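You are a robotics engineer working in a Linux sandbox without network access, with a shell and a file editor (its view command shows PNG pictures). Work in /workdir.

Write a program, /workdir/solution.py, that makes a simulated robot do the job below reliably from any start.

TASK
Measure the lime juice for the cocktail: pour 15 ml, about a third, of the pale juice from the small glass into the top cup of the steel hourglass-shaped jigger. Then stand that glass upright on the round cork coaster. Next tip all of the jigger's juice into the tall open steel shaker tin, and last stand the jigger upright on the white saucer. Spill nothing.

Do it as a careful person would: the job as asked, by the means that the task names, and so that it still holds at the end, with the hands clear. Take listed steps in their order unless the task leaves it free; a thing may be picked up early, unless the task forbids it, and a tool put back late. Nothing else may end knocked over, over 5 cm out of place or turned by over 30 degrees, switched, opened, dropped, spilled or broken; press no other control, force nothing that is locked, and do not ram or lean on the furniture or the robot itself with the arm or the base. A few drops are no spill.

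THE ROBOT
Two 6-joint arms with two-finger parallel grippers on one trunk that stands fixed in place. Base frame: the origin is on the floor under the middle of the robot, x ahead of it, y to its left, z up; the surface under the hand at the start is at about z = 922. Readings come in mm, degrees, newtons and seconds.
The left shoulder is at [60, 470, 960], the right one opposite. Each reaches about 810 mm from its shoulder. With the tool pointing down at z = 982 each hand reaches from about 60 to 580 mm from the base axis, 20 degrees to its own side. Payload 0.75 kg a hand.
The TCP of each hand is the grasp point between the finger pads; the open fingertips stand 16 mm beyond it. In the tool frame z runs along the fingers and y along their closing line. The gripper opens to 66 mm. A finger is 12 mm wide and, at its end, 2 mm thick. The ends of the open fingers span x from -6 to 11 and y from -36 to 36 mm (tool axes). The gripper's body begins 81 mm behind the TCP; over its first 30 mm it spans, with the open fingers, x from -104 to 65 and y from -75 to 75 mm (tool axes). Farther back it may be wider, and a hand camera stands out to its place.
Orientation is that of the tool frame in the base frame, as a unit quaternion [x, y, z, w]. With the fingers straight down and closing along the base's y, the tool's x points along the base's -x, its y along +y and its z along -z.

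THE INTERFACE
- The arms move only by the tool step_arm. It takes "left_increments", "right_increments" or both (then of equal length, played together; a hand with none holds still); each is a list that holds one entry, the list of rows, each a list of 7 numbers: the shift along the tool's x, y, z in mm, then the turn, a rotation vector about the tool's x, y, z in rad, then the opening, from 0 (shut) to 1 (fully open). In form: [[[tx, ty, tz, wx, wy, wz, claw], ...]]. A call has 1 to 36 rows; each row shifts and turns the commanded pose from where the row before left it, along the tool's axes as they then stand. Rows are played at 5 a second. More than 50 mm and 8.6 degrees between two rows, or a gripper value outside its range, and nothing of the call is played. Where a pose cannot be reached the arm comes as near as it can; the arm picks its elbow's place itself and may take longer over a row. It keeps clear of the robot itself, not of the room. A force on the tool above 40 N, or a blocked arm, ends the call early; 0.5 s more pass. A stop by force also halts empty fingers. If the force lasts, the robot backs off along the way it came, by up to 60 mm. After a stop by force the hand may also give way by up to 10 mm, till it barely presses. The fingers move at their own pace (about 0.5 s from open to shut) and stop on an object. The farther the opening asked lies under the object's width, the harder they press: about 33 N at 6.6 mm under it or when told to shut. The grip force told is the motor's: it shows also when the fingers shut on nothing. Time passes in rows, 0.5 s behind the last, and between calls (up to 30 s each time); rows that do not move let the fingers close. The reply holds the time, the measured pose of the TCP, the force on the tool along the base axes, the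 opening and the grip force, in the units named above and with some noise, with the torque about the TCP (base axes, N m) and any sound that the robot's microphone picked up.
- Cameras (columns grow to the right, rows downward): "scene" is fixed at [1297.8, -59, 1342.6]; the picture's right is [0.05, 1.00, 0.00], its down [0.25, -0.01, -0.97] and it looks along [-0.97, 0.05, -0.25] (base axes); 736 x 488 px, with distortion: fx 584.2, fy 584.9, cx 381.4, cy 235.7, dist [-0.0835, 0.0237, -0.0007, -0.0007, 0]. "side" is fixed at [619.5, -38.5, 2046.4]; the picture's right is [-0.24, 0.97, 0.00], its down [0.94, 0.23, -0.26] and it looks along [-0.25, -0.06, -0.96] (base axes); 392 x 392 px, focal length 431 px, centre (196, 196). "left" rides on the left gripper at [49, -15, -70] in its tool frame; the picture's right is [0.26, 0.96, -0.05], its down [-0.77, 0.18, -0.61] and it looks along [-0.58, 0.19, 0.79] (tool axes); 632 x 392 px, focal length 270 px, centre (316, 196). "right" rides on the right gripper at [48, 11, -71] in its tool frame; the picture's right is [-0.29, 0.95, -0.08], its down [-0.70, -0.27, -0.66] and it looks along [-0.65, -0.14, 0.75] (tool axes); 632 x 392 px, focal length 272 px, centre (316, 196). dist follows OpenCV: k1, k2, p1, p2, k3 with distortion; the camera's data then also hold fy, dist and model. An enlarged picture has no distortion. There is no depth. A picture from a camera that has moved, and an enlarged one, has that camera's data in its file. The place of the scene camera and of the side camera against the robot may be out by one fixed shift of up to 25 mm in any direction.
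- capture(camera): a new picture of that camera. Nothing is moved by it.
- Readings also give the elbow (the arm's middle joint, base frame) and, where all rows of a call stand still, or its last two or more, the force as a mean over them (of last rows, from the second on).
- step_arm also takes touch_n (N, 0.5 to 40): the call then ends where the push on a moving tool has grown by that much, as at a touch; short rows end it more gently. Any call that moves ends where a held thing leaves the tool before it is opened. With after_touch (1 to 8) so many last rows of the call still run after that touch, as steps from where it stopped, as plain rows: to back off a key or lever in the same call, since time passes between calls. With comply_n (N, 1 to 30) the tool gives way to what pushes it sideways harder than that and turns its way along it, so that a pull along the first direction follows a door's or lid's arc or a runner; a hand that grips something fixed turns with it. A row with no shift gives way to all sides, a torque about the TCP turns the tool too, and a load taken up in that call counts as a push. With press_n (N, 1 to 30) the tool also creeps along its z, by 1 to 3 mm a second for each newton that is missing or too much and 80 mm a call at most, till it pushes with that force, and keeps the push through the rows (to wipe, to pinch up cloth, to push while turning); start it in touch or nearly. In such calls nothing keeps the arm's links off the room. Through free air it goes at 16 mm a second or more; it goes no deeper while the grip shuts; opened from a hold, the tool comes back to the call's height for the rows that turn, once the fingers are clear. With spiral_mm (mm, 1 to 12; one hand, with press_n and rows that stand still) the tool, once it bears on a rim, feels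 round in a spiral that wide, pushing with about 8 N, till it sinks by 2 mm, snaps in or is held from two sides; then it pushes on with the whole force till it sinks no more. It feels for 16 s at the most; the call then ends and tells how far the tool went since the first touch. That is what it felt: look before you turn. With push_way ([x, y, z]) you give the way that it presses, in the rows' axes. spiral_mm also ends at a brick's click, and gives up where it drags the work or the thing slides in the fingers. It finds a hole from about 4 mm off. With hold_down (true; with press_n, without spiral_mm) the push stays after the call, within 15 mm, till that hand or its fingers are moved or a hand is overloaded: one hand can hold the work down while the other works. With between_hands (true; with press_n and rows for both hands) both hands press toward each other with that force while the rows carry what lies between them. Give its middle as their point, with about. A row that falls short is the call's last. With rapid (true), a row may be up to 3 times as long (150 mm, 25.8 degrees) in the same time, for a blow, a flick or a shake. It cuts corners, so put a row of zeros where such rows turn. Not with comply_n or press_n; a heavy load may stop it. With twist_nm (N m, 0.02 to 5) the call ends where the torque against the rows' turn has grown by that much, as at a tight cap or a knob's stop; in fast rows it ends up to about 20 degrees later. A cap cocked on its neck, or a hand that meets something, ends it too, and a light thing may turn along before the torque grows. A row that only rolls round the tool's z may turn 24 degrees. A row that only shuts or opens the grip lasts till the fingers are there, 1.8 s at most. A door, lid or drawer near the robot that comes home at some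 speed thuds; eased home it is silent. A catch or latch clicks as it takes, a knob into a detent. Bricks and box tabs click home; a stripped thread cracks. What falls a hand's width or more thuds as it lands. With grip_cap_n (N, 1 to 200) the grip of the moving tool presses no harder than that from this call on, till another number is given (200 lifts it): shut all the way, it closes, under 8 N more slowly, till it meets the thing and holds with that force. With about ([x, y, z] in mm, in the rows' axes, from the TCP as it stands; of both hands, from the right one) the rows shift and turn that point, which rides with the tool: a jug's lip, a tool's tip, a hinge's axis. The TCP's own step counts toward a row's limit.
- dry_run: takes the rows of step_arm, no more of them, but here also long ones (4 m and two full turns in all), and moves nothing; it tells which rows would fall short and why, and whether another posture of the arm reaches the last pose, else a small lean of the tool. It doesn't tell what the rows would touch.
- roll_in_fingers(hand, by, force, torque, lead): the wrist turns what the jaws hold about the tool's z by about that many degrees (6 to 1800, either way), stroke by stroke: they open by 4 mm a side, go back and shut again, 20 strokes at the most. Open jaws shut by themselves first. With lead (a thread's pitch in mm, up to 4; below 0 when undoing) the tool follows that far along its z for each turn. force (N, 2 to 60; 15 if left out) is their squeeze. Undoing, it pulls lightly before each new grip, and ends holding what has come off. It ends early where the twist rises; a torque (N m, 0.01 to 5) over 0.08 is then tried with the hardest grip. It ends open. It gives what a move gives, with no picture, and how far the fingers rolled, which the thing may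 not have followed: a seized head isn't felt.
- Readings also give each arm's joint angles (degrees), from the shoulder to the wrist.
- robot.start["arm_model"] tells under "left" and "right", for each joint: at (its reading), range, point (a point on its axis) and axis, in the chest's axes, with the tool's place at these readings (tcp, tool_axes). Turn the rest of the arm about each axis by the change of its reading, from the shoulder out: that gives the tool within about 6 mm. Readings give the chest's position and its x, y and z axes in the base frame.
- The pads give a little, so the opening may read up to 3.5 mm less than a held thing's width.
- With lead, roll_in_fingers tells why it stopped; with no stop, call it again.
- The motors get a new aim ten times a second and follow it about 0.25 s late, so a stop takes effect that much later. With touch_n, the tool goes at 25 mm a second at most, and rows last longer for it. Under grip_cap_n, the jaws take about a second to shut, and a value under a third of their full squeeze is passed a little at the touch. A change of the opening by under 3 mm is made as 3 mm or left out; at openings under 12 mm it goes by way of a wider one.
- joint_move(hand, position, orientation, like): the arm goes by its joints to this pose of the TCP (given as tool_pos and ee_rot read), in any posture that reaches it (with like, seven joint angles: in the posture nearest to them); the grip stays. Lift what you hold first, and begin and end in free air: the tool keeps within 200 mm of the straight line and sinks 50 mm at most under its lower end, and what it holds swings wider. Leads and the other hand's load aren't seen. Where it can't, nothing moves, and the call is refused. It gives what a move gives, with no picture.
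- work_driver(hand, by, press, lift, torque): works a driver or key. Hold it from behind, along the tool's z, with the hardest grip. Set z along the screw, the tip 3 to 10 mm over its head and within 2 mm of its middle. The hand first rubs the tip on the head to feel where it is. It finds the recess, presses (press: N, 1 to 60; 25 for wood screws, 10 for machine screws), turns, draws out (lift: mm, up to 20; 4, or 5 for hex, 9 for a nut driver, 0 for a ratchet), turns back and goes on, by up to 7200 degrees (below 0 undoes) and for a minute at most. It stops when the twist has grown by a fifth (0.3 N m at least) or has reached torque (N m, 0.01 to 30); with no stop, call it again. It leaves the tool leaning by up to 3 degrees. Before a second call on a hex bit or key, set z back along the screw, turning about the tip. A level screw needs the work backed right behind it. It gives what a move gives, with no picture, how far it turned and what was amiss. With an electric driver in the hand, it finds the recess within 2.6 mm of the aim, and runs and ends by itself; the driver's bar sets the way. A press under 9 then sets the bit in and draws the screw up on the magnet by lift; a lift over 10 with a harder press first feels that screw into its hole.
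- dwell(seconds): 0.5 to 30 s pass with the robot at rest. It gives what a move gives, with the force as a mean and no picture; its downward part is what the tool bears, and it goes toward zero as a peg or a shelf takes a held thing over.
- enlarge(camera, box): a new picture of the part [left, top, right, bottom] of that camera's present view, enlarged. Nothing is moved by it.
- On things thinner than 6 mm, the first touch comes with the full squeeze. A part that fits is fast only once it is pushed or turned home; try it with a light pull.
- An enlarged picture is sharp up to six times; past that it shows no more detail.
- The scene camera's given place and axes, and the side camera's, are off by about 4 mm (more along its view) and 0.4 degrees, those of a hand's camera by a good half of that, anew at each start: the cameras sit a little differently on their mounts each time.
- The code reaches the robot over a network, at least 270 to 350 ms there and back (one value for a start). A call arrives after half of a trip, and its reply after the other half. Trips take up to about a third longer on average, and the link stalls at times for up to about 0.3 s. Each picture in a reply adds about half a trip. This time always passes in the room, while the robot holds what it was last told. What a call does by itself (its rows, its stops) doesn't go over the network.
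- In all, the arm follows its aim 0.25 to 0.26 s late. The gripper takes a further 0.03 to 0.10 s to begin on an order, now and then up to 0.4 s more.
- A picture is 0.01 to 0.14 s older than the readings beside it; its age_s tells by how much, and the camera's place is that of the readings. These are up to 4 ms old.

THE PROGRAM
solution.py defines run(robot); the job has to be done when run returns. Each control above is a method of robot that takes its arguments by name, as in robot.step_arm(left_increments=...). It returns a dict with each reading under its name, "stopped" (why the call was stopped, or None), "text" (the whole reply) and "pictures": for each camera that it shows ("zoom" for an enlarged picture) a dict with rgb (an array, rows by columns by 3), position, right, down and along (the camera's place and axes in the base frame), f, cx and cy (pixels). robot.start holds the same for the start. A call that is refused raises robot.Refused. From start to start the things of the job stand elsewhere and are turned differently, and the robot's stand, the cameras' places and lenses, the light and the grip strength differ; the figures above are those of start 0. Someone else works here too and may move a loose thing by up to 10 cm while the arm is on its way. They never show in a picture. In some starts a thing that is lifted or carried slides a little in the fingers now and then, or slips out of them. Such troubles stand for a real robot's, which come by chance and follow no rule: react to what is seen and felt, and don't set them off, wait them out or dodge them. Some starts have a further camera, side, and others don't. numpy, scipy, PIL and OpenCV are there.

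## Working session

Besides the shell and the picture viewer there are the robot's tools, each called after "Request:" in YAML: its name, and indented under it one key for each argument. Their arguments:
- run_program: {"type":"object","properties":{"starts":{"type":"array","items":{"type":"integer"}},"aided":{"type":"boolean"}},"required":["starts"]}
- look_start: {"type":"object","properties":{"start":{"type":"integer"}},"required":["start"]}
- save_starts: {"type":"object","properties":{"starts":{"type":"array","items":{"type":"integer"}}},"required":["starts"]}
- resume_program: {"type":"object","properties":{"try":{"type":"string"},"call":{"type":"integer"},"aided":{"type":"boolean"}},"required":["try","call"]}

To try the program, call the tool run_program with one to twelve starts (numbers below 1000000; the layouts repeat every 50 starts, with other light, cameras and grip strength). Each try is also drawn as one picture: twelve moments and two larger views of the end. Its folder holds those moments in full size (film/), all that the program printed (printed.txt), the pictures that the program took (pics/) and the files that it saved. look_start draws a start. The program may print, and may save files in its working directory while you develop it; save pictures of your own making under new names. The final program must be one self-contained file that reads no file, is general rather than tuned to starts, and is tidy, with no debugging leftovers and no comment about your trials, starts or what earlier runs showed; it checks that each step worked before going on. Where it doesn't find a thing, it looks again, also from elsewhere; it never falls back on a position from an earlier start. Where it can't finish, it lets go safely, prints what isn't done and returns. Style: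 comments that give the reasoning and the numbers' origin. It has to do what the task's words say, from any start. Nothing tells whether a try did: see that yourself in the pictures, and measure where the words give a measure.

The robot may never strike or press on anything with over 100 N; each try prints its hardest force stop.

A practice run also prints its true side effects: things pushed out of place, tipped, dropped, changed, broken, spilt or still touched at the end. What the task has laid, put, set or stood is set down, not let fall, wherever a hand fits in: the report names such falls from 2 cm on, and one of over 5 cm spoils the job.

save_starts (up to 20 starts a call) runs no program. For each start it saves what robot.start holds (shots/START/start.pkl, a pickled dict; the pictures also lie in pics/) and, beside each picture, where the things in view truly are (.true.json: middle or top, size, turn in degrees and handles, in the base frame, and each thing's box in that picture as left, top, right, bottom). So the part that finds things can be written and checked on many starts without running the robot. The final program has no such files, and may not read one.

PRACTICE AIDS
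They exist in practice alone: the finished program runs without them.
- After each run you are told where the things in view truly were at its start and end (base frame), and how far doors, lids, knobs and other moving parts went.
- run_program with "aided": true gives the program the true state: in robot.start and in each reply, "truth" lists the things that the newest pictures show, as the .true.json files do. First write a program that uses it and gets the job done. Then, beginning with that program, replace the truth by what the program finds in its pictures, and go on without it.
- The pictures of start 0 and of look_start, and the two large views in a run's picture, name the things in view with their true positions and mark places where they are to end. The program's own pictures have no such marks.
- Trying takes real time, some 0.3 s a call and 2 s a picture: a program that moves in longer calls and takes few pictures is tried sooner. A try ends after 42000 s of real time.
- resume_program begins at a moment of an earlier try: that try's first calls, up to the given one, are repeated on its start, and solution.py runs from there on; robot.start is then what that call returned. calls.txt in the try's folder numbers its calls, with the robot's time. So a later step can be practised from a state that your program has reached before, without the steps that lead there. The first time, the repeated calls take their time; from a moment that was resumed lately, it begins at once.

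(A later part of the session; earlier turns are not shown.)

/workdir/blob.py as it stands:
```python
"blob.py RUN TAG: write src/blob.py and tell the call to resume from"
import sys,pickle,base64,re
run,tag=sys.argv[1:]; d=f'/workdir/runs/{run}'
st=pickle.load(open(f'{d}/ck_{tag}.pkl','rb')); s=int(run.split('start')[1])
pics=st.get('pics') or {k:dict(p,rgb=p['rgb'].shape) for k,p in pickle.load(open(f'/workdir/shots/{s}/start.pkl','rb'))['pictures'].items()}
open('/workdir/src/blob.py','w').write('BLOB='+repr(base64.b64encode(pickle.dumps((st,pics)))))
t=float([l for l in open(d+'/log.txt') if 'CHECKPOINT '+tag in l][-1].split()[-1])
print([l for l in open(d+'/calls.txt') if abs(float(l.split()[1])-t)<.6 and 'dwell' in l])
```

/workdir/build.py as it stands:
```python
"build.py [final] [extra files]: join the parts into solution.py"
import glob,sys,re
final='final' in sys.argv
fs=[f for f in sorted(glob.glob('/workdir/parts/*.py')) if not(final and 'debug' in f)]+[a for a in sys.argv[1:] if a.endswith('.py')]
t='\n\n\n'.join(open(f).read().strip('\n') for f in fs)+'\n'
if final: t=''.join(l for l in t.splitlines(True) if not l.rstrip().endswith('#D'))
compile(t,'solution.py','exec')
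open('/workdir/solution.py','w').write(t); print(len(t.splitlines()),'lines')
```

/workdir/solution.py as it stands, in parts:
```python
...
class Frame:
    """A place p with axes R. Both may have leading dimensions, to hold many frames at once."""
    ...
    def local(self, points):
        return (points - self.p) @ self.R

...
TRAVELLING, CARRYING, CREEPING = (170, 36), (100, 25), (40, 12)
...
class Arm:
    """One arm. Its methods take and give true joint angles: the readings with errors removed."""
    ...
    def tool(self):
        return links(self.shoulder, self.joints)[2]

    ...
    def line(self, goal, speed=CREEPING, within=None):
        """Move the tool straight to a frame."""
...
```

Request:
run_program:
  starts: [74,87,50,51,53,68]

```text
start 74: the program ran to its end; ended at 479 s after 241 calls; force stops 0; side effects: none; picture: runs/039_start74/film.png
truly, at the start (base frame, mm): lime juice glass middle [476.0, -218.0, 965.0], turned 7.0 degrees; jigger middle [445.0, 42.0, 990.0], turned -69.0 degrees; coaster top [409.0, 136.0, 935.0], turned 103.0 degrees; shaker tin middle [446.0, -92.0, 1012.0], turned 105.0 degrees; salt saucer top [628.0, -29.0, 935.0], turned 165.0 degrees; garnish board middle [391.0, 476.0, 952.0], turned 88.0 degrees; egg middle [440.0, 458.0, 965.0], turned -54.0 degrees; mezcal bottle middle [497.0, -387.0, 1104.0], turned -145.0 degrees; bottle pourer middle [497.0, -387.0, 1302.0], turned -145.0 degrees; orange liqueur bottle middle [370.0, -283.0, 1038.0], turned 111.0 degrees; martini glass middle [485.0, 301.0, 1012.0], turned 66.0 degrees; terracotta dish middle [506.0, 416.0, 965.0], turned 86.0 degrees; ice cube middle [315.0, -727.0, 1018.0], turned 116.0 degrees; bottle cap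 middle [378.0, 287.0, 941.0], turned 56.0 degrees; ice cube middle [360.0, -731.0, 1018.0], turned 69.0 degrees; lime wheel middle [514.0, 578.0, 947.0], turned 111.0 degrees
truly, at the end (base frame, mm): lime juice glass middle [409.0, 142.0, 971.0], turned -98.0 degrees; jigger middle [628.0, -29.0, 996.0], turned -113.0 degrees; coaster top [409.0, 137.0, 935.0], turned 103.0 degrees; shaker tin middle [446.0, -92.0, 1012.0], turned 105.0 degrees; salt saucer top [628.0, -29.0, 935.0], turned 165.0 degrees; bottle pourer middle [497.0, -387.0, 1302.0], turned -145.0 degrees; mezcal bottle middle [497.0, -387.0, 1104.0], turned -145.0 degrees; garnish board middle [391.0, 476.0, 952.0], turned 88.0 degrees; orange liqueur bottle middle [370.0, -283.0, 1038.0], turned 111.0 degrees; egg middle [440.0, 458.0, 965.0], turned -54.0 degrees; ice cube middle [315.0, -727.0, 1018.0], turned 116.0 degrees; ice cube middle [360.0, -731.0, 1018.0], turned 69.0 degrees; martini glass middle [485.0, 301.0, 1012.0], turned 66.0 degrees; ice cube middle [290.0, -764.0, 1018.0], turned 166.0 degrees; ice cube middle [357.0, -731.0, 994.0], turned 35.0 degrees; bottle cap middle [378.0, 287.0, 941.0], turned 56.0 degrees
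Done, with 14.9 ml.

start 87: the program ran to its end; ended at 398 s after 203 calls; force stops 0; side effects: none; picture: runs/039_start87/film.png
truly, at the start (base frame, mm): lime juice glass middle [529.0, -273.0, 964.0], turned -82.0 degrees; jigger middle [377.0, -18.0, 989.0], turned 117.0 degrees; coaster top [410.0, 87.0, 934.0], turned 168.0 degrees; shaker tin middle [405.0, -163.0, 1011.0], turned -9.0 degrees; salt saucer top [601.0, -52.0, 934.0], turned 111.0 degrees; garnish board middle [380.0, 420.0, 951.0], turned 94.0 degrees; egg middle [432.0, 408.0, 963.0], turned -61.0 degrees; orange liqueur bottle middle [432.0, -332.0, 1037.0], turned 75.0 degrees; lime middle [408.0, 636.0, 951.0], turned 122.0 degrees; lime wheel middle [493.0, 533.0, 946.0], turned 117.0 degrees; terracotta dish middle [501.0, 372.0, 963.0], turned 92.0 degrees; mezcal bottle middle [578.0, -379.0, 1103.0], turned 166.0 degrees; bottle pourer middle [578.0, -379.0, 1300.0], turned 166.0 degrees; martini glass middle [492.0, 255.0, 1010.0], turned 72.0 degrees; lime middle [396.0, 716.0, 951.0], turned -168.0 degrees; cutting board middle [548.0, 441.0, 936.0], turned 93.0 degrees
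truly, at the end (base frame, mm): lime juice glass middle [413.0, 88.0, 970.0], turned 51.0 degrees; jigger middle [604.0, -51.0, 995.0], turned 158.0 degrees; coaster top [410.0, 88.0, 934.0], turned 168.0 degrees; shaker tin middle [405.0, -163.0, 1011.0], turned -9.0 degrees; salt saucer top [601.0, -52.0, 934.0], turned 111.0 degrees; bottle pourer middle [578.0, -379.0, 1300.0], turned 166.0 degrees; orange liqueur bottle middle [432.0, -332.0, 1037.0], turned 75.0 degrees; garnish board middle [380.0, 420.0, 951.0], turned 94.0 degrees; egg middle [432.0, 408.0, 963.0], turned -61.0 degrees; lime middle [408.0, 636.0, 951.0], turned 122.0 degrees; mezcal bottle middle [578.0, -379.0, 1103.0], turned 166.0 degrees; terracotta dish middle [501.0, 372.0, 963.0], turned 92.0 degrees; lime wheel middle [493.0, 533.0, 946.0], turned 117.0 degrees; martini glass middle [492.0, 255.0, 1010.0], turned 72.0 degrees; lime middle [396.0, 716.0, 951.0], turned -168.0 degrees; cutting board middle [548.0, 441.0, 936.0], turned 93.0 degrees
Done, with 14.8 ml.

start 50: the program ran to its end; ended at 475 s after 245 calls; force stops 0; side effects: none; picture: runs/039_start50/film.png
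truly, at the start (base frame, mm): 
truly, at the end (base frame, mm): lime juice glass middle [497.0, 206.0, 963.0], turned -172.0 degrees; jigger middle [591.0, -13.0, 989.0], turned -78.0 degrees; coaster top [496.0, 209.0, 927.0], turned 102.0 degrees; shaker tin middle [575.0, -185.0, 1005.0], turned -9.0 degrees; salt saucer top [592.0, -13.0, 928.0], turned 149.0 degrees; ice cube middle [419.0, -651.0, 1011.0], turned 136.0 degrees; ice cube middle [463.0, -639.0, 1011.0], turned 89.0 degrees; ice cube middle [408.0, -694.0, 1011.0], turned -174.0 degrees; ice cube middle [459.0, -640.0, 987.0], turned 55.0 degrees; orange liqueur bottle middle [420.0, -261.0, 1031.0], turned 71.0 degrees; ice cube middle [451.0, -683.0, 1011.0], turned 104.0 degrees; ice cube middle [411.0, -697.0, 987.0], turned -158.0 degrees; bottle pourer middle [599.0, -308.0, 1294.0], turned -140.0 degrees; ice cube middle [451.0, -683.0, 987.0], turned 70.0 degrees; ice cube middle [495.0, -671.0, 1011.0], turned 11.0 degrees; ice cube middle [440.0, -726.0, 1011.0], turned -124.0 degrees
Done, with 15.8 ml.

start 51: the program ran to its end; ended at 384 s after 145 calls; force stops 0; side effects: lime glass tipped; spilled 50 ml or g; lime glass was dropped, not set down; something was spilt; picture: runs/039_start51/film.png
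truly, at the start (base frame, mm): lime juice glass middle [297.0, -160.0, 960.0], turned -1.0 degrees; jigger middle [389.0, -32.0, 985.0], turned -35.0 degrees; coaster top [337.0, 118.0, 929.0], turned -27.0 degrees; shaker tin middle [493.0, -209.0, 1007.0], turned 14.0 degrees; salt saucer top [589.0, -28.0, 930.0], turned 14.0 degrees; garnish board middle [352.0, 450.0, 947.0], turned 94.0 degrees; egg middle [402.0, 437.0, 959.0], turned -41.0 degrees; mezcal bottle middle [475.0, -376.0, 1099.0], turned -122.0 degrees; orange liqueur bottle middle [355.0, -313.0, 1033.0], turned 112.0 degrees; bottle pourer middle [475.0, -376.0, 1296.0], turned -122.0 degrees; terracotta dish middle [473.0, 402.0, 959.0], turned 92.0 degrees; lime wheel middle [463.0, 564.0, 942.0], turned 117.0 degrees; lime middle [366.0, 674.0, 947.0], turned 120.0 degrees; cutting board middle [519.0, 472.0, 932.0], turned 93.0 degrees; martini glass middle [455.0, 238.0, 1006.0], turned 123.0 degrees; lime wheel middle [521.0, 566.0, 942.0], turned 92.0 degrees
truly, at the end (base frame, mm): lime juice glass middle [100.0, -430.0, 34.0], turned 157.0 degrees; jigger middle [389.0, -32.0, 985.0], turned -35.0 degrees; coaster top [337.0, 118.0, 929.0], turned -27.0 degrees; shaker tin middle [493.0, -209.0, 1007.0], turned 14.0 degrees; salt saucer top [589.0, -28.0, 930.0], turned 14.0 degrees; bottle pourer middle [475.0, -376.0, 1296.0], turned -122.0 degrees; garnish board middle [352.0, 450.0, 947.0], turned 94.0 degrees; orange liqueur bottle middle [355.0, -313.0, 1033.0], turned 112.0 degrees; egg middle [402.0, 437.0, 959.0], turned -41.0 degrees; mezcal bottle middle [475.0, -376.0, 1099.0], turned -122.0 degrees; terracotta dish middle [473.0, 402.0, 959.0], turned 92.0 degrees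; lime middle [366.0, 674.0, 947.0], turned 120.0 degrees; lime wheel middle [463.0, 564.0, 942.0], turned 117.0 degrees; martini glass middle [455.0, 238.0, 1006.0], turned 123.0 degrees; cutting board middle [519.0, 472.0, 932.0], turned 93.0 degrees; bottle cap middle [347.0, 218.0, 935.0], turned 103.0 degrees
Trying again: the right arm was stopped: stopped in row 9 (right hand): the held thing left the tool; the commanded pose is now the measured one.
Trying again: the glass is not to be seen.
Trying again: the glass is not to be seen.
Trying again: the glass is not to be seen.
Trying again: the glass is not to be seen.
Trying again: the glass is not to be seen.
Trying again: the glass is not to be seen.
Giving up: the glass is not to be seen.
Not done: measure 15 ml (the jigger got 0); stand the glass on the coaster; tip the jigger into the tin; stand the jigger on the saucer.

start 53: the program ran to its end; ended at 411 s after 197 calls; force stops 0; side effects: none; picture: runs/039_start53/film.png
truly, at the start (base frame, mm): lime juice glass middle [424.0, -60.0, 961.0], turned -9.0 degrees; jigger middle [523.0, 49.0, 986.0], turned -18.0 degrees; coaster top [439.0, 176.0, 931.0], turned 81.0 degrees; shaker tin middle [616.0, -202.0, 1008.0], turned -134.0 degrees; salt saucer top [654.0, 25.0, 932.0], turned 75.0 degrees; garnish board middle [395.0, 466.0, 949.0], turned 98.0 degrees; egg middle [446.0, 456.0, 961.0], turned -37.0 degrees; terracotta dish middle [519.0, 427.0, 961.0], turned 96.0 degrees; bottle cap middle [407.0, 295.0, 937.0], turned 73.0 degrees; lime wheel middle [498.0, 588.0, 943.0], turned 121.0 degrees; orange liqueur bottle middle [492.0, -274.0, 1034.0], turned 149.0 degrees; lime middle [425.0, 699.0, 949.0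], turned 125.0 degrees; mezcal bottle middle [597.0, -358.0, 1100.0], turned 177.0 degrees; bottle pourer middle [597.0, -358.0, 1298.0], turned 177.0 degrees; cutting board middle [560.0, 500.0, 933.0], turned 97.0 degrees; martini glass middle [548.0, 277.0, 1008.0], turned 90.0 degrees
truly, at the end (base frame, mm): lime juice glass middle [441.0, 174.0, 967.0], turned 10.0 degrees; jigger middle [652.0, 28.0, 993.0], turned -16.0 degrees; coaster top [439.0, 176.0, 931.0], turned 81.0 degrees; shaker tin middle [616.0, -202.0, 1008.0], turned -134.0 degrees; salt saucer top [654.0, 25.0, 932.0], turned 75.0 degrees; garnish board middle [395.0, 466.0, 949.0], turned 98.0 degrees; egg middle [446.0, 456.0, 961.0], turned -37.0 degrees; bottle pourer middle [597.0, -358.0, 1298.0], turned 177.0 degrees; bottle cap middle [407.0, 295.0, 937.0], turned 73.0 degrees; terracotta dish middle [519.0, 427.0, 961.0], turned 96.0 degrees; orange liqueur bottle middle [492.0, -274.0, 1034.0], turned 149.0 degrees; lime wheel middle [498.0, 588.0, 943.0], turned 121.0 degrees; mezcal bottle middle [597.0, -358.0, 1100.0], turned 177.0 degrees; lime middle [425.0, 699.0, 949.0], turned 125.0 degrees; martini glass middle [548.0, 277.0, 1008.0], turned 90.0 degrees; cutting board middle [560.0, 500.0, 933.0], turned 97.0 degrees
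Done, with 14.9 ml.

start 68: the program ran to its end; ended at 409 s after 203 calls; force stops 0; side effects: none; picture: runs/039_start68/film.png
truly, at the start (base frame, mm): lime juice glass middle [362.0, -86.0, 964.0], turned 3.0 degrees; jigger middle [470.0, -101.0, 989.0], turned -23.0 degrees; coaster top [391.0, 124.0, 934.0], turned -140.0 degrees; shaker tin middle [617.0, -135.0, 1011.0], turned -120.0 degrees; salt saucer top [588.0, -2.0, 934.0], turned 87.0 degrees; garnish board middle [366.0, 459.0, 951.0], turned 94.0 degrees; egg middle [416.0, 446.0, 964.0], turned -48.0 degrees; martini glass middle [459.0, 302.0, 1011.0], turned 61.0 degrees; terracotta dish middle [486.0, 410.0, 964.0], turned 92.0 degrees; lime wheel middle [479.0, 572.0, 946.0], turned 117.0 degrees; lime middle [394.0, 675.0, 952.0], turned 122.0 degrees; mezcal bottle middle [525.0, -288.0, 1103.0], turned -155.0 degrees; ice cube middle [435.0, -714.0, 1017.0], turned 150.0 degrees; bottle pourer middle [525.0, -288.0, 1301.0], turned -155.0 degrees; cutting board middle [533.0, 479.0, 936.0], turned 93.0 degrees; ice cube middle [478.0, -700.0, 1017.0], turned 73.0 degrees
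truly, at the end (base frame, mm): lime juice glass middle [391.0, 125.0, 970.0], turned 87.0 degrees; jigger middle [591.0, 0.0, 995.0], turned 15.0 degrees; coaster top [391.0, 124.0, 934.0], turned -140.0 degrees; shaker tin middle [617.0, -135.0, 1011.0], turned -120.0 degrees; salt saucer top [588.0, -2.0, 934.0], turned 87.0 degrees; bottle pourer middle [525.0, -288.0, 1301.0], turned -155.0 degrees; garnish board middle [366.0, 459.0, 951.0], turned 94.0 degrees; egg middle [416.0, 446.0, 964.0], turned -48.0 degrees; martini glass middle [459.0, 302.0, 1011.0], turned 61.0 degrees; terracotta dish middle [486.0, 410.0, 964.0], turned 92.0 degrees; ice cube middle [435.0, -714.0, 1017.0], turned 150.0 degrees; mezcal bottle middle [525.0, -288.0, 1103.0], turned -155.0 degrees; ice cube middle [478.0, -700.0, 1017.0], turned 73.0 degrees; lime middle [394.0, 675.0, 952.0], turned 122.0 degrees; lime wheel middle [479.0, 572.0, 946.0], turned 117.0 degrees; orange liqueur bottle middle [386.0, -199.0, 1037.0], turned 113.0 degrees
Done, with 15.0 ml.
```

```bash
cd /workdir && d=runs/039_start51; sed -n 1,60p $d/log.txt | cut -c1-200 | grep -v "errors"; sed -n 7,24p $d/moves.txt | cut -c1-250
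```

```text
[8] guess 922.00 0 ['tin', 'sau', 'mar', 'gla', 'sha', 'coa', 'mar'] [1694.5 1271.1 1057.4 1145.7  859.3]
[43] layout (np.int64(5), np.float64(8406.199981990183))
[44] glass level 30.60 peak 191.57
[44] saucer [588.  -28.3 917.5] 1.01 0.72
[44] tin [ 490.3 -212.   917.5] 1.01 0.57
[44] martini glass [450.8 240.1 917.5] 1.00 0.52
[44] mezcal bottle [ 472.7 -380.8  917.5] 1.01 0.66
[44] martini glass [598.1 296.1 917.5] 1.00 0.50
[44] glass [ 292.8 -163.6  917.5] 1.00 0.55
[45] coaster [332.7 118.7 917.5] 1.02 0.76
[45] liqueur bottle [ 351.2 -317.2  917.5] 1.02 0.62
[45] shaker lid [557.7 130.9 917.5] 1.01 0.40
[45] bottle cap [341.8 219.9 917.5] 0.97 0.62
[45] jigger [386.2 -33.  917.5] 1.00 0.45
[45] route right 80 0.29
[46] look right jigger tool [-5.   0.4 -3.7] [-0.5 -0.1 -1.8] shares [0.5 0.4 0.4]
[46]    v006_look
[46] route right 80 0.03
[47]    v009_look
[54] leg glass 1.77 (0, 1) right Hold(pitch=35, height=36, width=58) take 0.76 pour 0.79 put 0.22 [332.8 118.6 923.5]
[55] route right 80 0.32
[56] look right glass tool [ 1.8 -4.9 -6.8] [0.1 0.  0.6] shares [0.7 0.4 0.5]
[56]    v011_look
[56] look right glass tool [-2.  -1.5  0.3] [0.2 0.3 0.2] shares [0.7 0.4 0.4]
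[57]    v014_look
[57] glass level 30.80 peak 165.47
[57] width 56.40 58.04 slope 0.00
[58]   load 3 [1.  0.6 1.1] 0.00 SLID
[58]   load 3 [ 0.5 -0.1 -0.4] 0.00 
[59] look right glass tool [-3.9  1.2  0.1] [ 0.1 -0.1  0. ] shares [0.6 0.3 0.2]
[59]   grip [ 0.3 -0.5 37.6] [ -0. -35.] tilt 0.29 [0.7 0.3 0.2]
[59]    v017_look
[59] pour 0.76 [-50.  40.  21.  19.]
[60] route right 80 0.05
[60] STOP/SOUND 115.60 stopped in row 9 (right hand): the held thing left the tool; the commanded pose is now the measured one ['heard: thud']
[60] TROUBLE the right arm was stopped: stopped in row 9 (right hand): the held thing left the tool; the commanded pose is now the measured one
[60]   track glass 0.01 found 34.85 [-150.  -24.    0.] MOVED
[60]   track glass 0.16 found 71.73 [-12.  -3.   0.] 
[60]    v020_look
[60] route right 80 0.00
[61]   track glass 0.10 found 26.81 [-150. -150.    0.] 
[61]    v022_look
[69] leg glass 1.77 (0, 1) right Hold(pitch=35, height=36, width=58) take 0.76 pour 0.79 put 0.22 [332.7 118.6 923.5]
[69] route right 80 0.49
[70]   track glass 0.13 found 29.46 [-132.   63.    0.] 
[70] look right glass tool [-3.9  1.6  3.8] [-2.1 -1.4 -0.1] shares [0.  0.2 0.1]
[70]    v024_look
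[70] TROUBLE the glass is not to be seen
[70]   track glass 0.13 found 29.90 [132. -72.   0.] 
[70]    v027_look
[71] route right 80 0.67
[71] route left 80 0.00
t65 r n16 tcp [ 309.2 -115.8 1155.2] q [47.  8. 64. 17. 95. 19.] lag [-0.3  0.4  0.  -0.2  0.7 -0.2] F [-11.5, -14.3, -14.1] w 66.0 0.1  
t72 r n16 tcp [ 252.5 -467.8 1253.5] q [  1. -30.  80.   0. 110.  -1.] lag [ 0.8  1.1 -0.5 -0.4 -0.2  0.6] F [7.7, 2.1, 13.6] w 66.0 0.1  
t87 r n20 tcp [ 232.9 -201.3  996.8] q [ 77. -26. 144. -65.  39.  89.] lag [-0.4 -0.4 -0.2  0.4  0.4 -0.4] F [0.4, 1.9, 4.9] w 66.0 0.1  
t92 r n9 tcp [ 261.6 -189.8  975.3] q [ 71. -19. 142. -73.  33.  95.] lag [-0.3 -0.2  0.8  0.3 -0.1 -0.7] F [-6.9, -10.2, -0.9] w 66.0 0.0  
t93 r n5 tcp [ 259.1 -186.1  981.5] q [ 72. -19. 141. -73.  34.  95.] lag [-0.4  1.   0.9 -0.  -0.4 -0.2] F [2.0, -1.3, -9.8] w 66.0 0.0  
t98 r n6 tcp [ 266.2 -180.6  975. ] q [ 71. -16. 140. -76.  33.  98.] lag [-0.1  0.1  0.7 -0.3 -0.   0.3] F [-5.5, -10.7, -3.2] w 66.0 0.1  
t101 r n9 tcp [ 292.3 -165.9  955.1] q [ 66.  -9. 138. -87.  28. 107.] lag [-0.2 -0.   0.7  0.1  0.  -0.5] F [-7.5, -10.9, 1.1] w 66.0 0.0  
t103 r n4 tcp [ 291.5 -163.7  954.9] q [ 66.  -9. 138. -87.  29. 108.] lag [-0.2  0.2  0.6 -0.   0.2 -0.1] F [-6.5, -11.8, -1.1] w 66.0 0.1  
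t104 r n4 tcp [ 291.5 -162.2  956.8] q [ 66.  -9. 137. -87.  28. 108.] lag [-0.2  0.9  0.4  0.1  0.1 -0.1] F [-0.2, -0.5, -2.3] w 61.0 0.2  
t106 r n4 tcp [ 291.5 -162.3  956.7] q [ 66.  -9. 137. -87.  28. 108.] lag [-0.2  0.9  0.3  0.3  0.  -0.3] F [-3.5, 0.0, 0.8] w 56.4 32.7  
t109 r n9 tcp [ 278.8 -170.8  990.9] q [ 68. -16. 136. -72.  31.  91.] lag [-0.4  1.5  0.9 -0.5 -0.3  0.3] F [2.9, -1.2, -11.3] w 56.4 33.0  
t116 r n19 tcp [ 279.2  -48.7 1028.3] q [ 79.   8. 101. -59.  57.  89.] lag [0.  0.6 0.  0.  0.  0. ] F [-0.8, 0.3, 0.4] w 0.0 24.4 stopped in row 9 (right hand): the held thing left the tool; the commanded pose is now the measured one ['heard: thud'
t117 r n4 tcp [ 279.1  -48.7 1028.2] q [ 79.   8. 101. -59.  57.  89.] lag [-0.   1.5  0.   0.1 -0.1 -0.2] F [-0.4, 4.8, -3.4] w 0.0 24.0  
t120 r n4 tcp [ 279.4  -48.6 1028.7] q [ 79.   8. 101. -59.  58.  90.] lag [-0.   1.6 -0.1 -0.   0.1  0.1] F [1.0, 9.8, -1.2] w 66.0 0.1  
t124 r n15 tcp [ 211.4  -69.7 1084.8] q [ 89.   0. 100. -55.  70.  88.] lag [-0.1  1.6  0.7 -0.5 -0.2  0.8] F [2.5, -0.7, -9.8] w 66.0 0.0  
t131 r n21 tcp [ 252.  -469.5 1247.3] q [ -1. -29.  79.   2. 110.  -3.] lag [-1.2  0.4  0.3  0.8 -0.7 -0.6] F [7.7, 2.5, 12.5] w 66.0 0.0  
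t146 r n23 tcp [  89.9 -131.3 1003.6] q [103. -23. 139. -66.  39.  89.] lag [-0.4  0.1 -0.3 -1.1  0.1  1. ] F [-1.0, 1.8, 8.4] w 66.0 0.2  
t156 r n26 tcp [ 242.1 -477.3 1255.3] q [  0. -32.  81.   1. 111.   0.] lag [-1.2 -0.7  1.2  0.8 -0.4 -0.5] F [-5.1, 2.2, -17.7] w 66.0 0.0  
```

View /workdir/runs/039_start51/film.png

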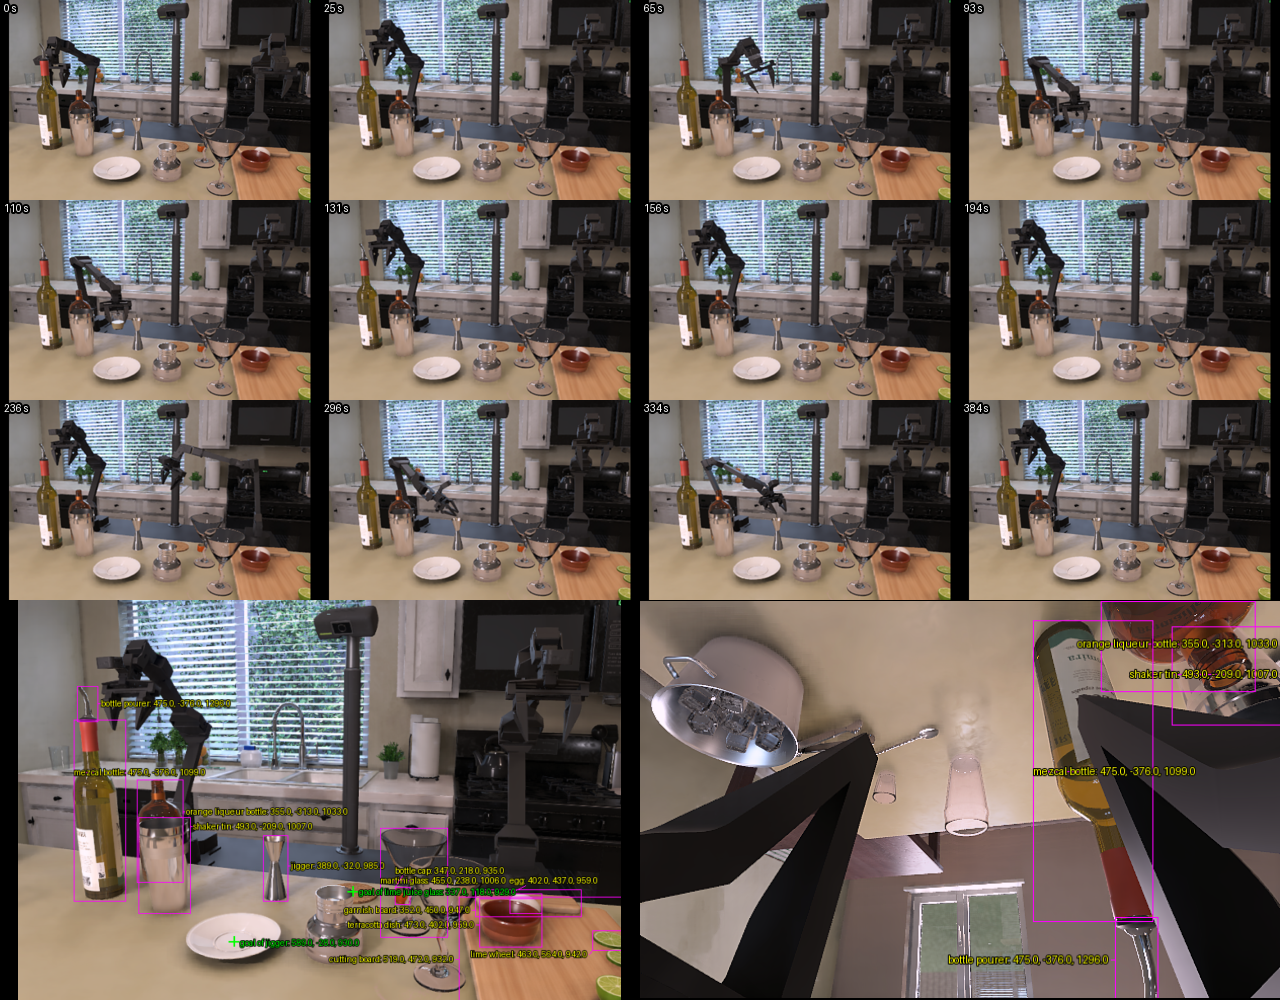

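```bash
cd /workdir && d=runs/039_start51; sed -n 48,60p $d/calls.txt | cut -c1-200; grep -h "SLID" runs/03[4-9]*/log.txt | cut -c1-100 | awk '{$1="";print}' | head -50; cat mkexp4.py | head -30
```

```text
48 115.6 s step_arm
49 117.3 s step_arm
50 119.8 s step_arm
51 123.6 s step_arm
52 123.9 s enlarge
53 124.5 s enlarge
54 130.6 s step_arm
55 131.0 s enlarge
56 131.5 s enlarge
57 145.5 s step_arm
58 145.8 s enlarge
59 146.3 s enlarge
60 146.8 s enlarge
 load 3 [0.3 0.3 3.8] 0.00 SLID
 load 3 [ 2.4 0.4 -2.5] 0.00 SLID
 load 3 [-0.5 -0.2 -0.3] 1.64 SLID
 load 3 [-1. 0.4 2.3] 0.00 SLID
 load 3 [-2.1 -0.2 0.1] 2.53 SLID
 load 3 [ 0.3 -0.1 -1.3] -1.88 SLID
 load 3 [ 2.6 0.4 -0.8] 0.00 SLID
 load 3 [ 2.9 -0.2 3.7] 0.00 SLID
 load 3 [-1.9 -0.6 1.5] 0.00 SLID
 load 3 [ 1.7 0.5 -1.4] 0.00 SLID
 load 3 [-2.4 -0.2 -2.2] 3.36 SLID
 load 3 [ 2. 0. -0.6] 0.00 SLID
 load 3 [ 1.6 0.1 -0.5] 0.00 SLID
 load 3 [-0.1 -0.3 1.2] 1.97 SLID
 load 3 [-1.8 0.8 1.3] 0.00 SLID
 load 3 [ 1.2 -0.5 -1.9] -1.87 SLID
 load 3 [ 0.1 -1. 1.3] 0.00 SLID
 load 3 [-1.2 -0.9 0.7] 0.00 SLID
 load 3 [-3.2 -0.4 -0.6] 0.00 SLID
 load 3 [-1.4 -1. 2.5] -3.21 SLID
 load 3 [ 1.9 -0.3 0.9] 0.00 SLID
 load 3 [ 0.5 -0.7 1.6] -0.97 SLID
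 load 3 [ 0.9 1. -1.4] 2.68 SLID
 load 3 [-0.2 1. -1.8] 3.32 SLID
 load 3 [-0.4 -0.5 2.2] 0.00 SLID
 load 3 [ 1.6 -0.2 4.4] 0.00 SLID
 load 3 [-0.4 0.1 -2.1] 0.00 SLID
 load 3 [-0.1 0.1 0.3] 4.49 SLID
 load 3 [15.5 0.3 15.2] 0.00 SLID
 load 3 [ 4.8 -0.4 3.7] 0.00 SLID
 load 4 [12.8 -1.4 1.5] 0.00 SLID
 load 3 [1.7 0.1 2.2] 0.00 SLID
 load 3 [2.1 0.1 3. ] 0.00 SLID
 load 3 [-2.4 0.2 -2.5] -2.86 SLID
 load 3 [ 3.8 0.2 -1.6] 1.21 SLID
 load 3 [-1.8 -0.5 -0. ] 1.57 SLID
 load 3 [ 2. -0.2 0.3] 0.00 SLID
 load 3 [1.7 0.5 2.2] 0.00 SLID
 load 3 [ 3.5 0.8 -2.4] 0.00 SLID
 load 3 [-1.1 -0.6 1. ] 0.00 SLID
 load 3 [ 2.1 0.3 -2.3] 0.00 SLID
 load 3 [ 1.8 -0.8 -0.5] 0.00 SLID
 load 3 [-0.4 0.1 2.1] 0.00 SLID
 load 3 [-2.4 0.7 -0.1] 0.00 SLID
 load 3 [-9.8 0. -1.9] 3.99 SLID
 load 3 [-12. 0.6 -3.6] 3.25 SLID
 load 3 [ 5.1 0. 13.9] 3.37 SLID
 load 4 [ 6.6 -0.3 3.3] -3.35 SLID
 load 3 [ 1.5 -0.2 1.7] 0.00 SLID
 load 4 [-2.8 0.4 1.9] 0.00 SLID
"mkexp4.py 'way' 'tilts over brim (python expression)'"
import sys,subprocess
open('/workdir/src/expr.py','w').write(f'''
def run(robot):
    c=RESTORE(robot,BLOB); job=Job.__new__(Job); job.robot,job.counter=robot,c; job.poured=0
    arm=[a for a in c.arms.values() if a.load][0]; arms=[arm,c.other(arm)]; g,J=c['glass'],c['jigger']
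    way=np.array({sys.argv[1]},float); job.full=volume_in(g); b=brim_tilt(g,job.full)
    def dose(ml,flow,shift):
        global FLOW; FLOW=flow; return dose_tilts(g,ml)-b-shift
    path=lambda: Planner(c,arm).pour_paths(J,way[None])[0][0]
    arm.settle(path()[4],1.5); arm.play(np.linspace(arm.command,arm.readings-arm.lags.mean(0),3)); c.look(arms,J,True)
    t=np.array({sys.argv[2]}); print('off',arm.tool.p-links(arm.shoulder,path()[4])[2].p,'brim %.1f'%b,t.max().round(1),len(t))
    job.tip(arm,b+t); print('after',arm.tool.p-links(arm.shoulder,path()[4])[2].p)
    SHOW('flow',c.view('scene',[(J.axis_point(.9),55)]),[])
    arm.follow(path()[4::-1],CARRYING)
    job.read(arms,J); print('jigger %.1f lost %.1f'%(job.poured,job.full-volume_in(g)))
    arm.line(backed(raised(arm.tool,60),60),CARRYING); [SHOW('wet',c.view(n,[(J.axis_point(.1),130)]),[]) for n in ('scene',arms[1].side)]
''')
subprocess.run(['python3','build.py','src/blob.py','src/expr.py'])
```

```bash
cd /workdir && cp solution.py sol_039.py && cat > x2.py <<'E'
def run(robot):
    robot.start["pictures"]=robot.capture(camera="right")["pictures"]
    a=Arm(robot,"right"); a.command=a.readings-np.array([-0.4,1.5,0.9,-0.5,-0.3,0.3]); a.opening=0
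    def tr(r):
        for t in r.get("truth",[]):
            if t["name"]=="lime juice glass": return np.round(a.tool.local(np.array(t["centre"])),1),t["centre"],t.get("tilt")
    print(tr(robot.capture(camera="scene")))
    for k in range(14):
        try: a.line(Frame(a.tool.p+(8,12,-1),a.tool.R),CREEPING)
        except Trouble as e: print(e)
        r=robot.capture(camera="scene")
        print(r["time"],a.tool.p,a.width,a.reply["right_grip_force"],tr(r))
        if a.width<20: break
E
python3 build.py x2.py
```

```text
1856 lines
```

Request:
resume_program:
  try: "039_start51"
  call: 47
  aided: true

```text
start 51: the program crashed; ended at 114 s after 4 calls; force stops 0; side effects: lime glass is still touched; picture: runs/040_start51/film.png
truly, at the start (base frame, mm): lime juice glass middle [297.0, -160.0, 960.0], turned -1.0 degrees; jigger middle [389.0, -32.0, 985.0], turned -35.0 degrees; coaster top [337.0, 118.0, 929.0], turned -27.0 degrees; shaker tin middle [493.0, -209.0, 1007.0], turned 14.0 degrees; salt saucer top [589.0, -28.0, 930.0], turned 14.0 degrees; garnish board middle [352.0, 450.0, 947.0], turned 94.0 degrees; egg middle [402.0, 437.0, 959.0], turned -41.0 degrees; mezcal bottle middle [475.0, -376.0, 1099.0], turned -122.0 degrees; orange liqueur bottle middle [355.0, -313.0, 1033.0], turned 112.0 degrees; bottle pourer middle [475.0, -376.0, 1296.0], turned -122.0 degrees; terracotta dish middle [473.0, 402.0, 959.0], turned 92.0 degrees; lime wheel middle [463.0, 564.0, 942.0], turned 117.0 degrees; lime middle [366.0, 674.0, 947.0], turned 120.0 degrees; cutting board middle [519.0, 472.0, 932.0], turned 93.0 degrees; martini glass middle [455.0, 238.0, 1006.0], turned 123.0 degrees; lime wheel middle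 [521.0, 566.0, 942.0], turned 92.0 degrees
truly, at the end (base frame, mm): lime juice glass middle [291.0, -158.0, 986.0], turned -2.0 degrees; jigger middle [389.0, -32.0, 985.0], turned -35.0 degrees; coaster top [337.0, 118.0, 929.0], turned -27.0 degrees; shaker tin middle [493.0, -209.0, 1007.0], turned 14.0 degrees; salt saucer top [589.0, -28.0, 930.0], turned 14.0 degrees; orange liqueur bottle middle [355.0, -313.0, 1033.0], turned 112.0 degrees; coaster middle [337.0, 118.0, 927.0], turned -27.0 degrees; mezcal bottle middle [475.0, -376.0, 1099.0], turned -122.0 degrees; garnish board middle [352.0, 450.0, 947.0], turned 94.0 degrees; saucer middle [589.0, -28.0, 934.0], turned 14.0 degrees; egg middle [402.0, 437.0, 959.0], turned -41.0 degrees; terracotta dish middle [473.0, 402.0, 959.0], turned 92.0 degrees; bottle cap middle [347.0, 218.0, 935.0], turned 103.0 degrees; lime wheel middle [463.0, 564.0, 942.0], turned 117.0 degrees; lime middle [366.0, 674.0, 947.0], turned 120.0 degrees; shaker strainer top middle [558.0, 129.0, 961.0], turned 41.0 degrees
(array([ 5.7,  2.1, -1.8]), [282.0, -168.0, 995.0], 1)
Traceback (most recent call last):
  File "solution.py", line 1855, in run
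    print(r["time"],a.tool.p,a.width,a.reply["right_grip_force"],tr(r))
          ~^^^^^^^^
KeyError: 'time'
```

```bash
cd /workdir && sed -i 's/r\["time"\]/a.reply["time"]/' x2.py && python3 build.py x2.py
```

```text
1856 lines
```

Request:
resume_program:
  try: "039_start51"
  call: 47
  aided: true

```text
start 51: the program ran to its end; ended at 147 s after 30 calls; force stops 0; side effects: jigger is still touched; lime glass is still touched; picture: runs/041_start51/film.png
truly, at the start (base frame, mm): lime juice glass middle [297.0, -160.0, 960.0], turned -1.0 degrees; jigger middle [389.0, -32.0, 985.0], turned -35.0 degrees; coaster top [337.0, 118.0, 929.0], turned -27.0 degrees; shaker tin middle [493.0, -209.0, 1007.0], turned 14.0 degrees; salt saucer top [589.0, -28.0, 930.0], turned 14.0 degrees; garnish board middle [352.0, 450.0, 947.0], turned 94.0 degrees; egg middle [402.0, 437.0, 959.0], turned -41.0 degrees; mezcal bottle middle [475.0, -376.0, 1099.0], turned -122.0 degrees; orange liqueur bottle middle [355.0, -313.0, 1033.0], turned 112.0 degrees; bottle pourer middle [475.0, -376.0, 1296.0], turned -122.0 degrees; terracotta dish middle [473.0, 402.0, 959.0], turned 92.0 degrees; lime wheel middle [463.0, 564.0, 942.0], turned 117.0 degrees; lime middle [366.0, 674.0, 947.0], turned 120.0 degrees; cutting board middle [519.0, 472.0, 932.0], turned 93.0 degrees; martini glass middle [455.0, 238.0, 1006.0], turned 123.0 degrees; lime wheel middle [521.0, 566.0, 942.0], turned 92.0 degrees
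truly, at the end (base frame, mm): lime juice glass middle [413.0, -12.0, 962.0], turned -4.0 degrees; jigger middle [421.0, 33.0, 985.0], turned -29.0 degrees; coaster top [337.0, 118.0, 929.0], turned -27.0 degrees; shaker tin middle [493.0, -209.0, 1007.0], turned 14.0 degrees; salt saucer top [589.0, -28.0, 930.0], turned 14.0 degrees; coaster middle [337.0, 118.0, 927.0], turned -27.0 degrees; saucer middle [589.0, -28.0, 934.0], turned 14.0 degrees; shaker strainer top middle [558.0, 129.0, 961.0], turned 41.0 degrees; shaker cap middle [560.0, 130.0, 1009.0], turned 39.0 degrees; bottle cap middle [347.0, 218.0, 935.0], turned 103.0 degrees; martini glass middle [455.0, 238.0, 1006.0], turned 123.0 degrees; orange liqueur bottle middle [355.0, -313.0, 1033.0], turned 112.0 degrees; garnish board middle [352.0, 450.0, 947.0], turned 94.0 degrees; egg middle [402.0, 437.0, 959.0], turned -41.0 degrees; martini glass middle [601.0, 294.0, 1006.0], turned -132.0 degrees; terracotta dish middle [473.0, 402.0, 959.0], turned 92.0 degrees
(array([ 5.7,  2.1, -1.8]), [282.0, -168.0, 995.0], 1)
113.1 [ 296.7 -157.6  989.2] 56.4 32.8 (array([ 5.5,  2.7, -2.2]), [291.0, -158.0, 986.0], 2)
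115.8 [ 306.2 -147.1  984.7] 56.4 32.8 (array([ 6.3,  2.6, -2.5]), [300.0, -148.0, 981.0], 2)
118.4 [ 317.1 -134.4  984.3] 55.4 29.0 (array([ 6.8,  3.5, -5.6]), [308.0, -136.0, 982.0], 5)
120.8 [ 326.5 -123.   984.1] 55.4 29.2 (array([ 7.8,  3.4, -5.6]), [317.0, -125.0, 981.0], 5)
123.4 [ 335.3 -111.9  984.4] 55.4 29.5 (array([ 7.2,  3.2, -5.9]), [326.0, -114.0, 982.0], 5)
125.9 [ 345.5 -100.2  986. ] 55.9 31.5 (array([21.6,  2.9,  9.2]), [340.0, -101.0, 963.0], 13)
128.4 [355.4 -89.3 985.8] 55.8 30.8 (array([21.7,  2.1,  8.7]), [350.0, -91.0, 963.0], 13)
131.0 [364.8 -78.7 985.8] 55.8 30.5 (array([21.7,  2.6,  8.7]), [359.0, -80.0, 963.0], 12)
133.6 [374.3 -68.  985.7] 55.8 30.5 (array([21.3,  2.6,  9.1]), [369.0, -69.0, 963.0], 12)
136.3 [383.  -57.6 985.7] 55.8 30.9 (array([21.8,  2.6,  8.4]), [377.0, -59.0, 963.0], 12)
138.7 [392.2 -46.4 985.2] 55.8 30.5 (array([21.6,  2.5,  7.9]), [386.0, -48.0, 963.0], 12)
141.3 [401.2 -34.4 985.2] 55.8 30.5 (array([21.1,  1.9,  8.6]), [396.0, -36.0, 963.0], 11)
143.9 [410.4 -22.2 985. ] 55.8 30.5 (array([20.8,  2.6,  8.6]), [405.0, -23.0, 963.0], 11)
146.7 [418.9 -11.  985. ] 55.8 30.9 (array([22. ,  2.6,  8.7]), [413.0, -12.0, 962.0], 11)
```

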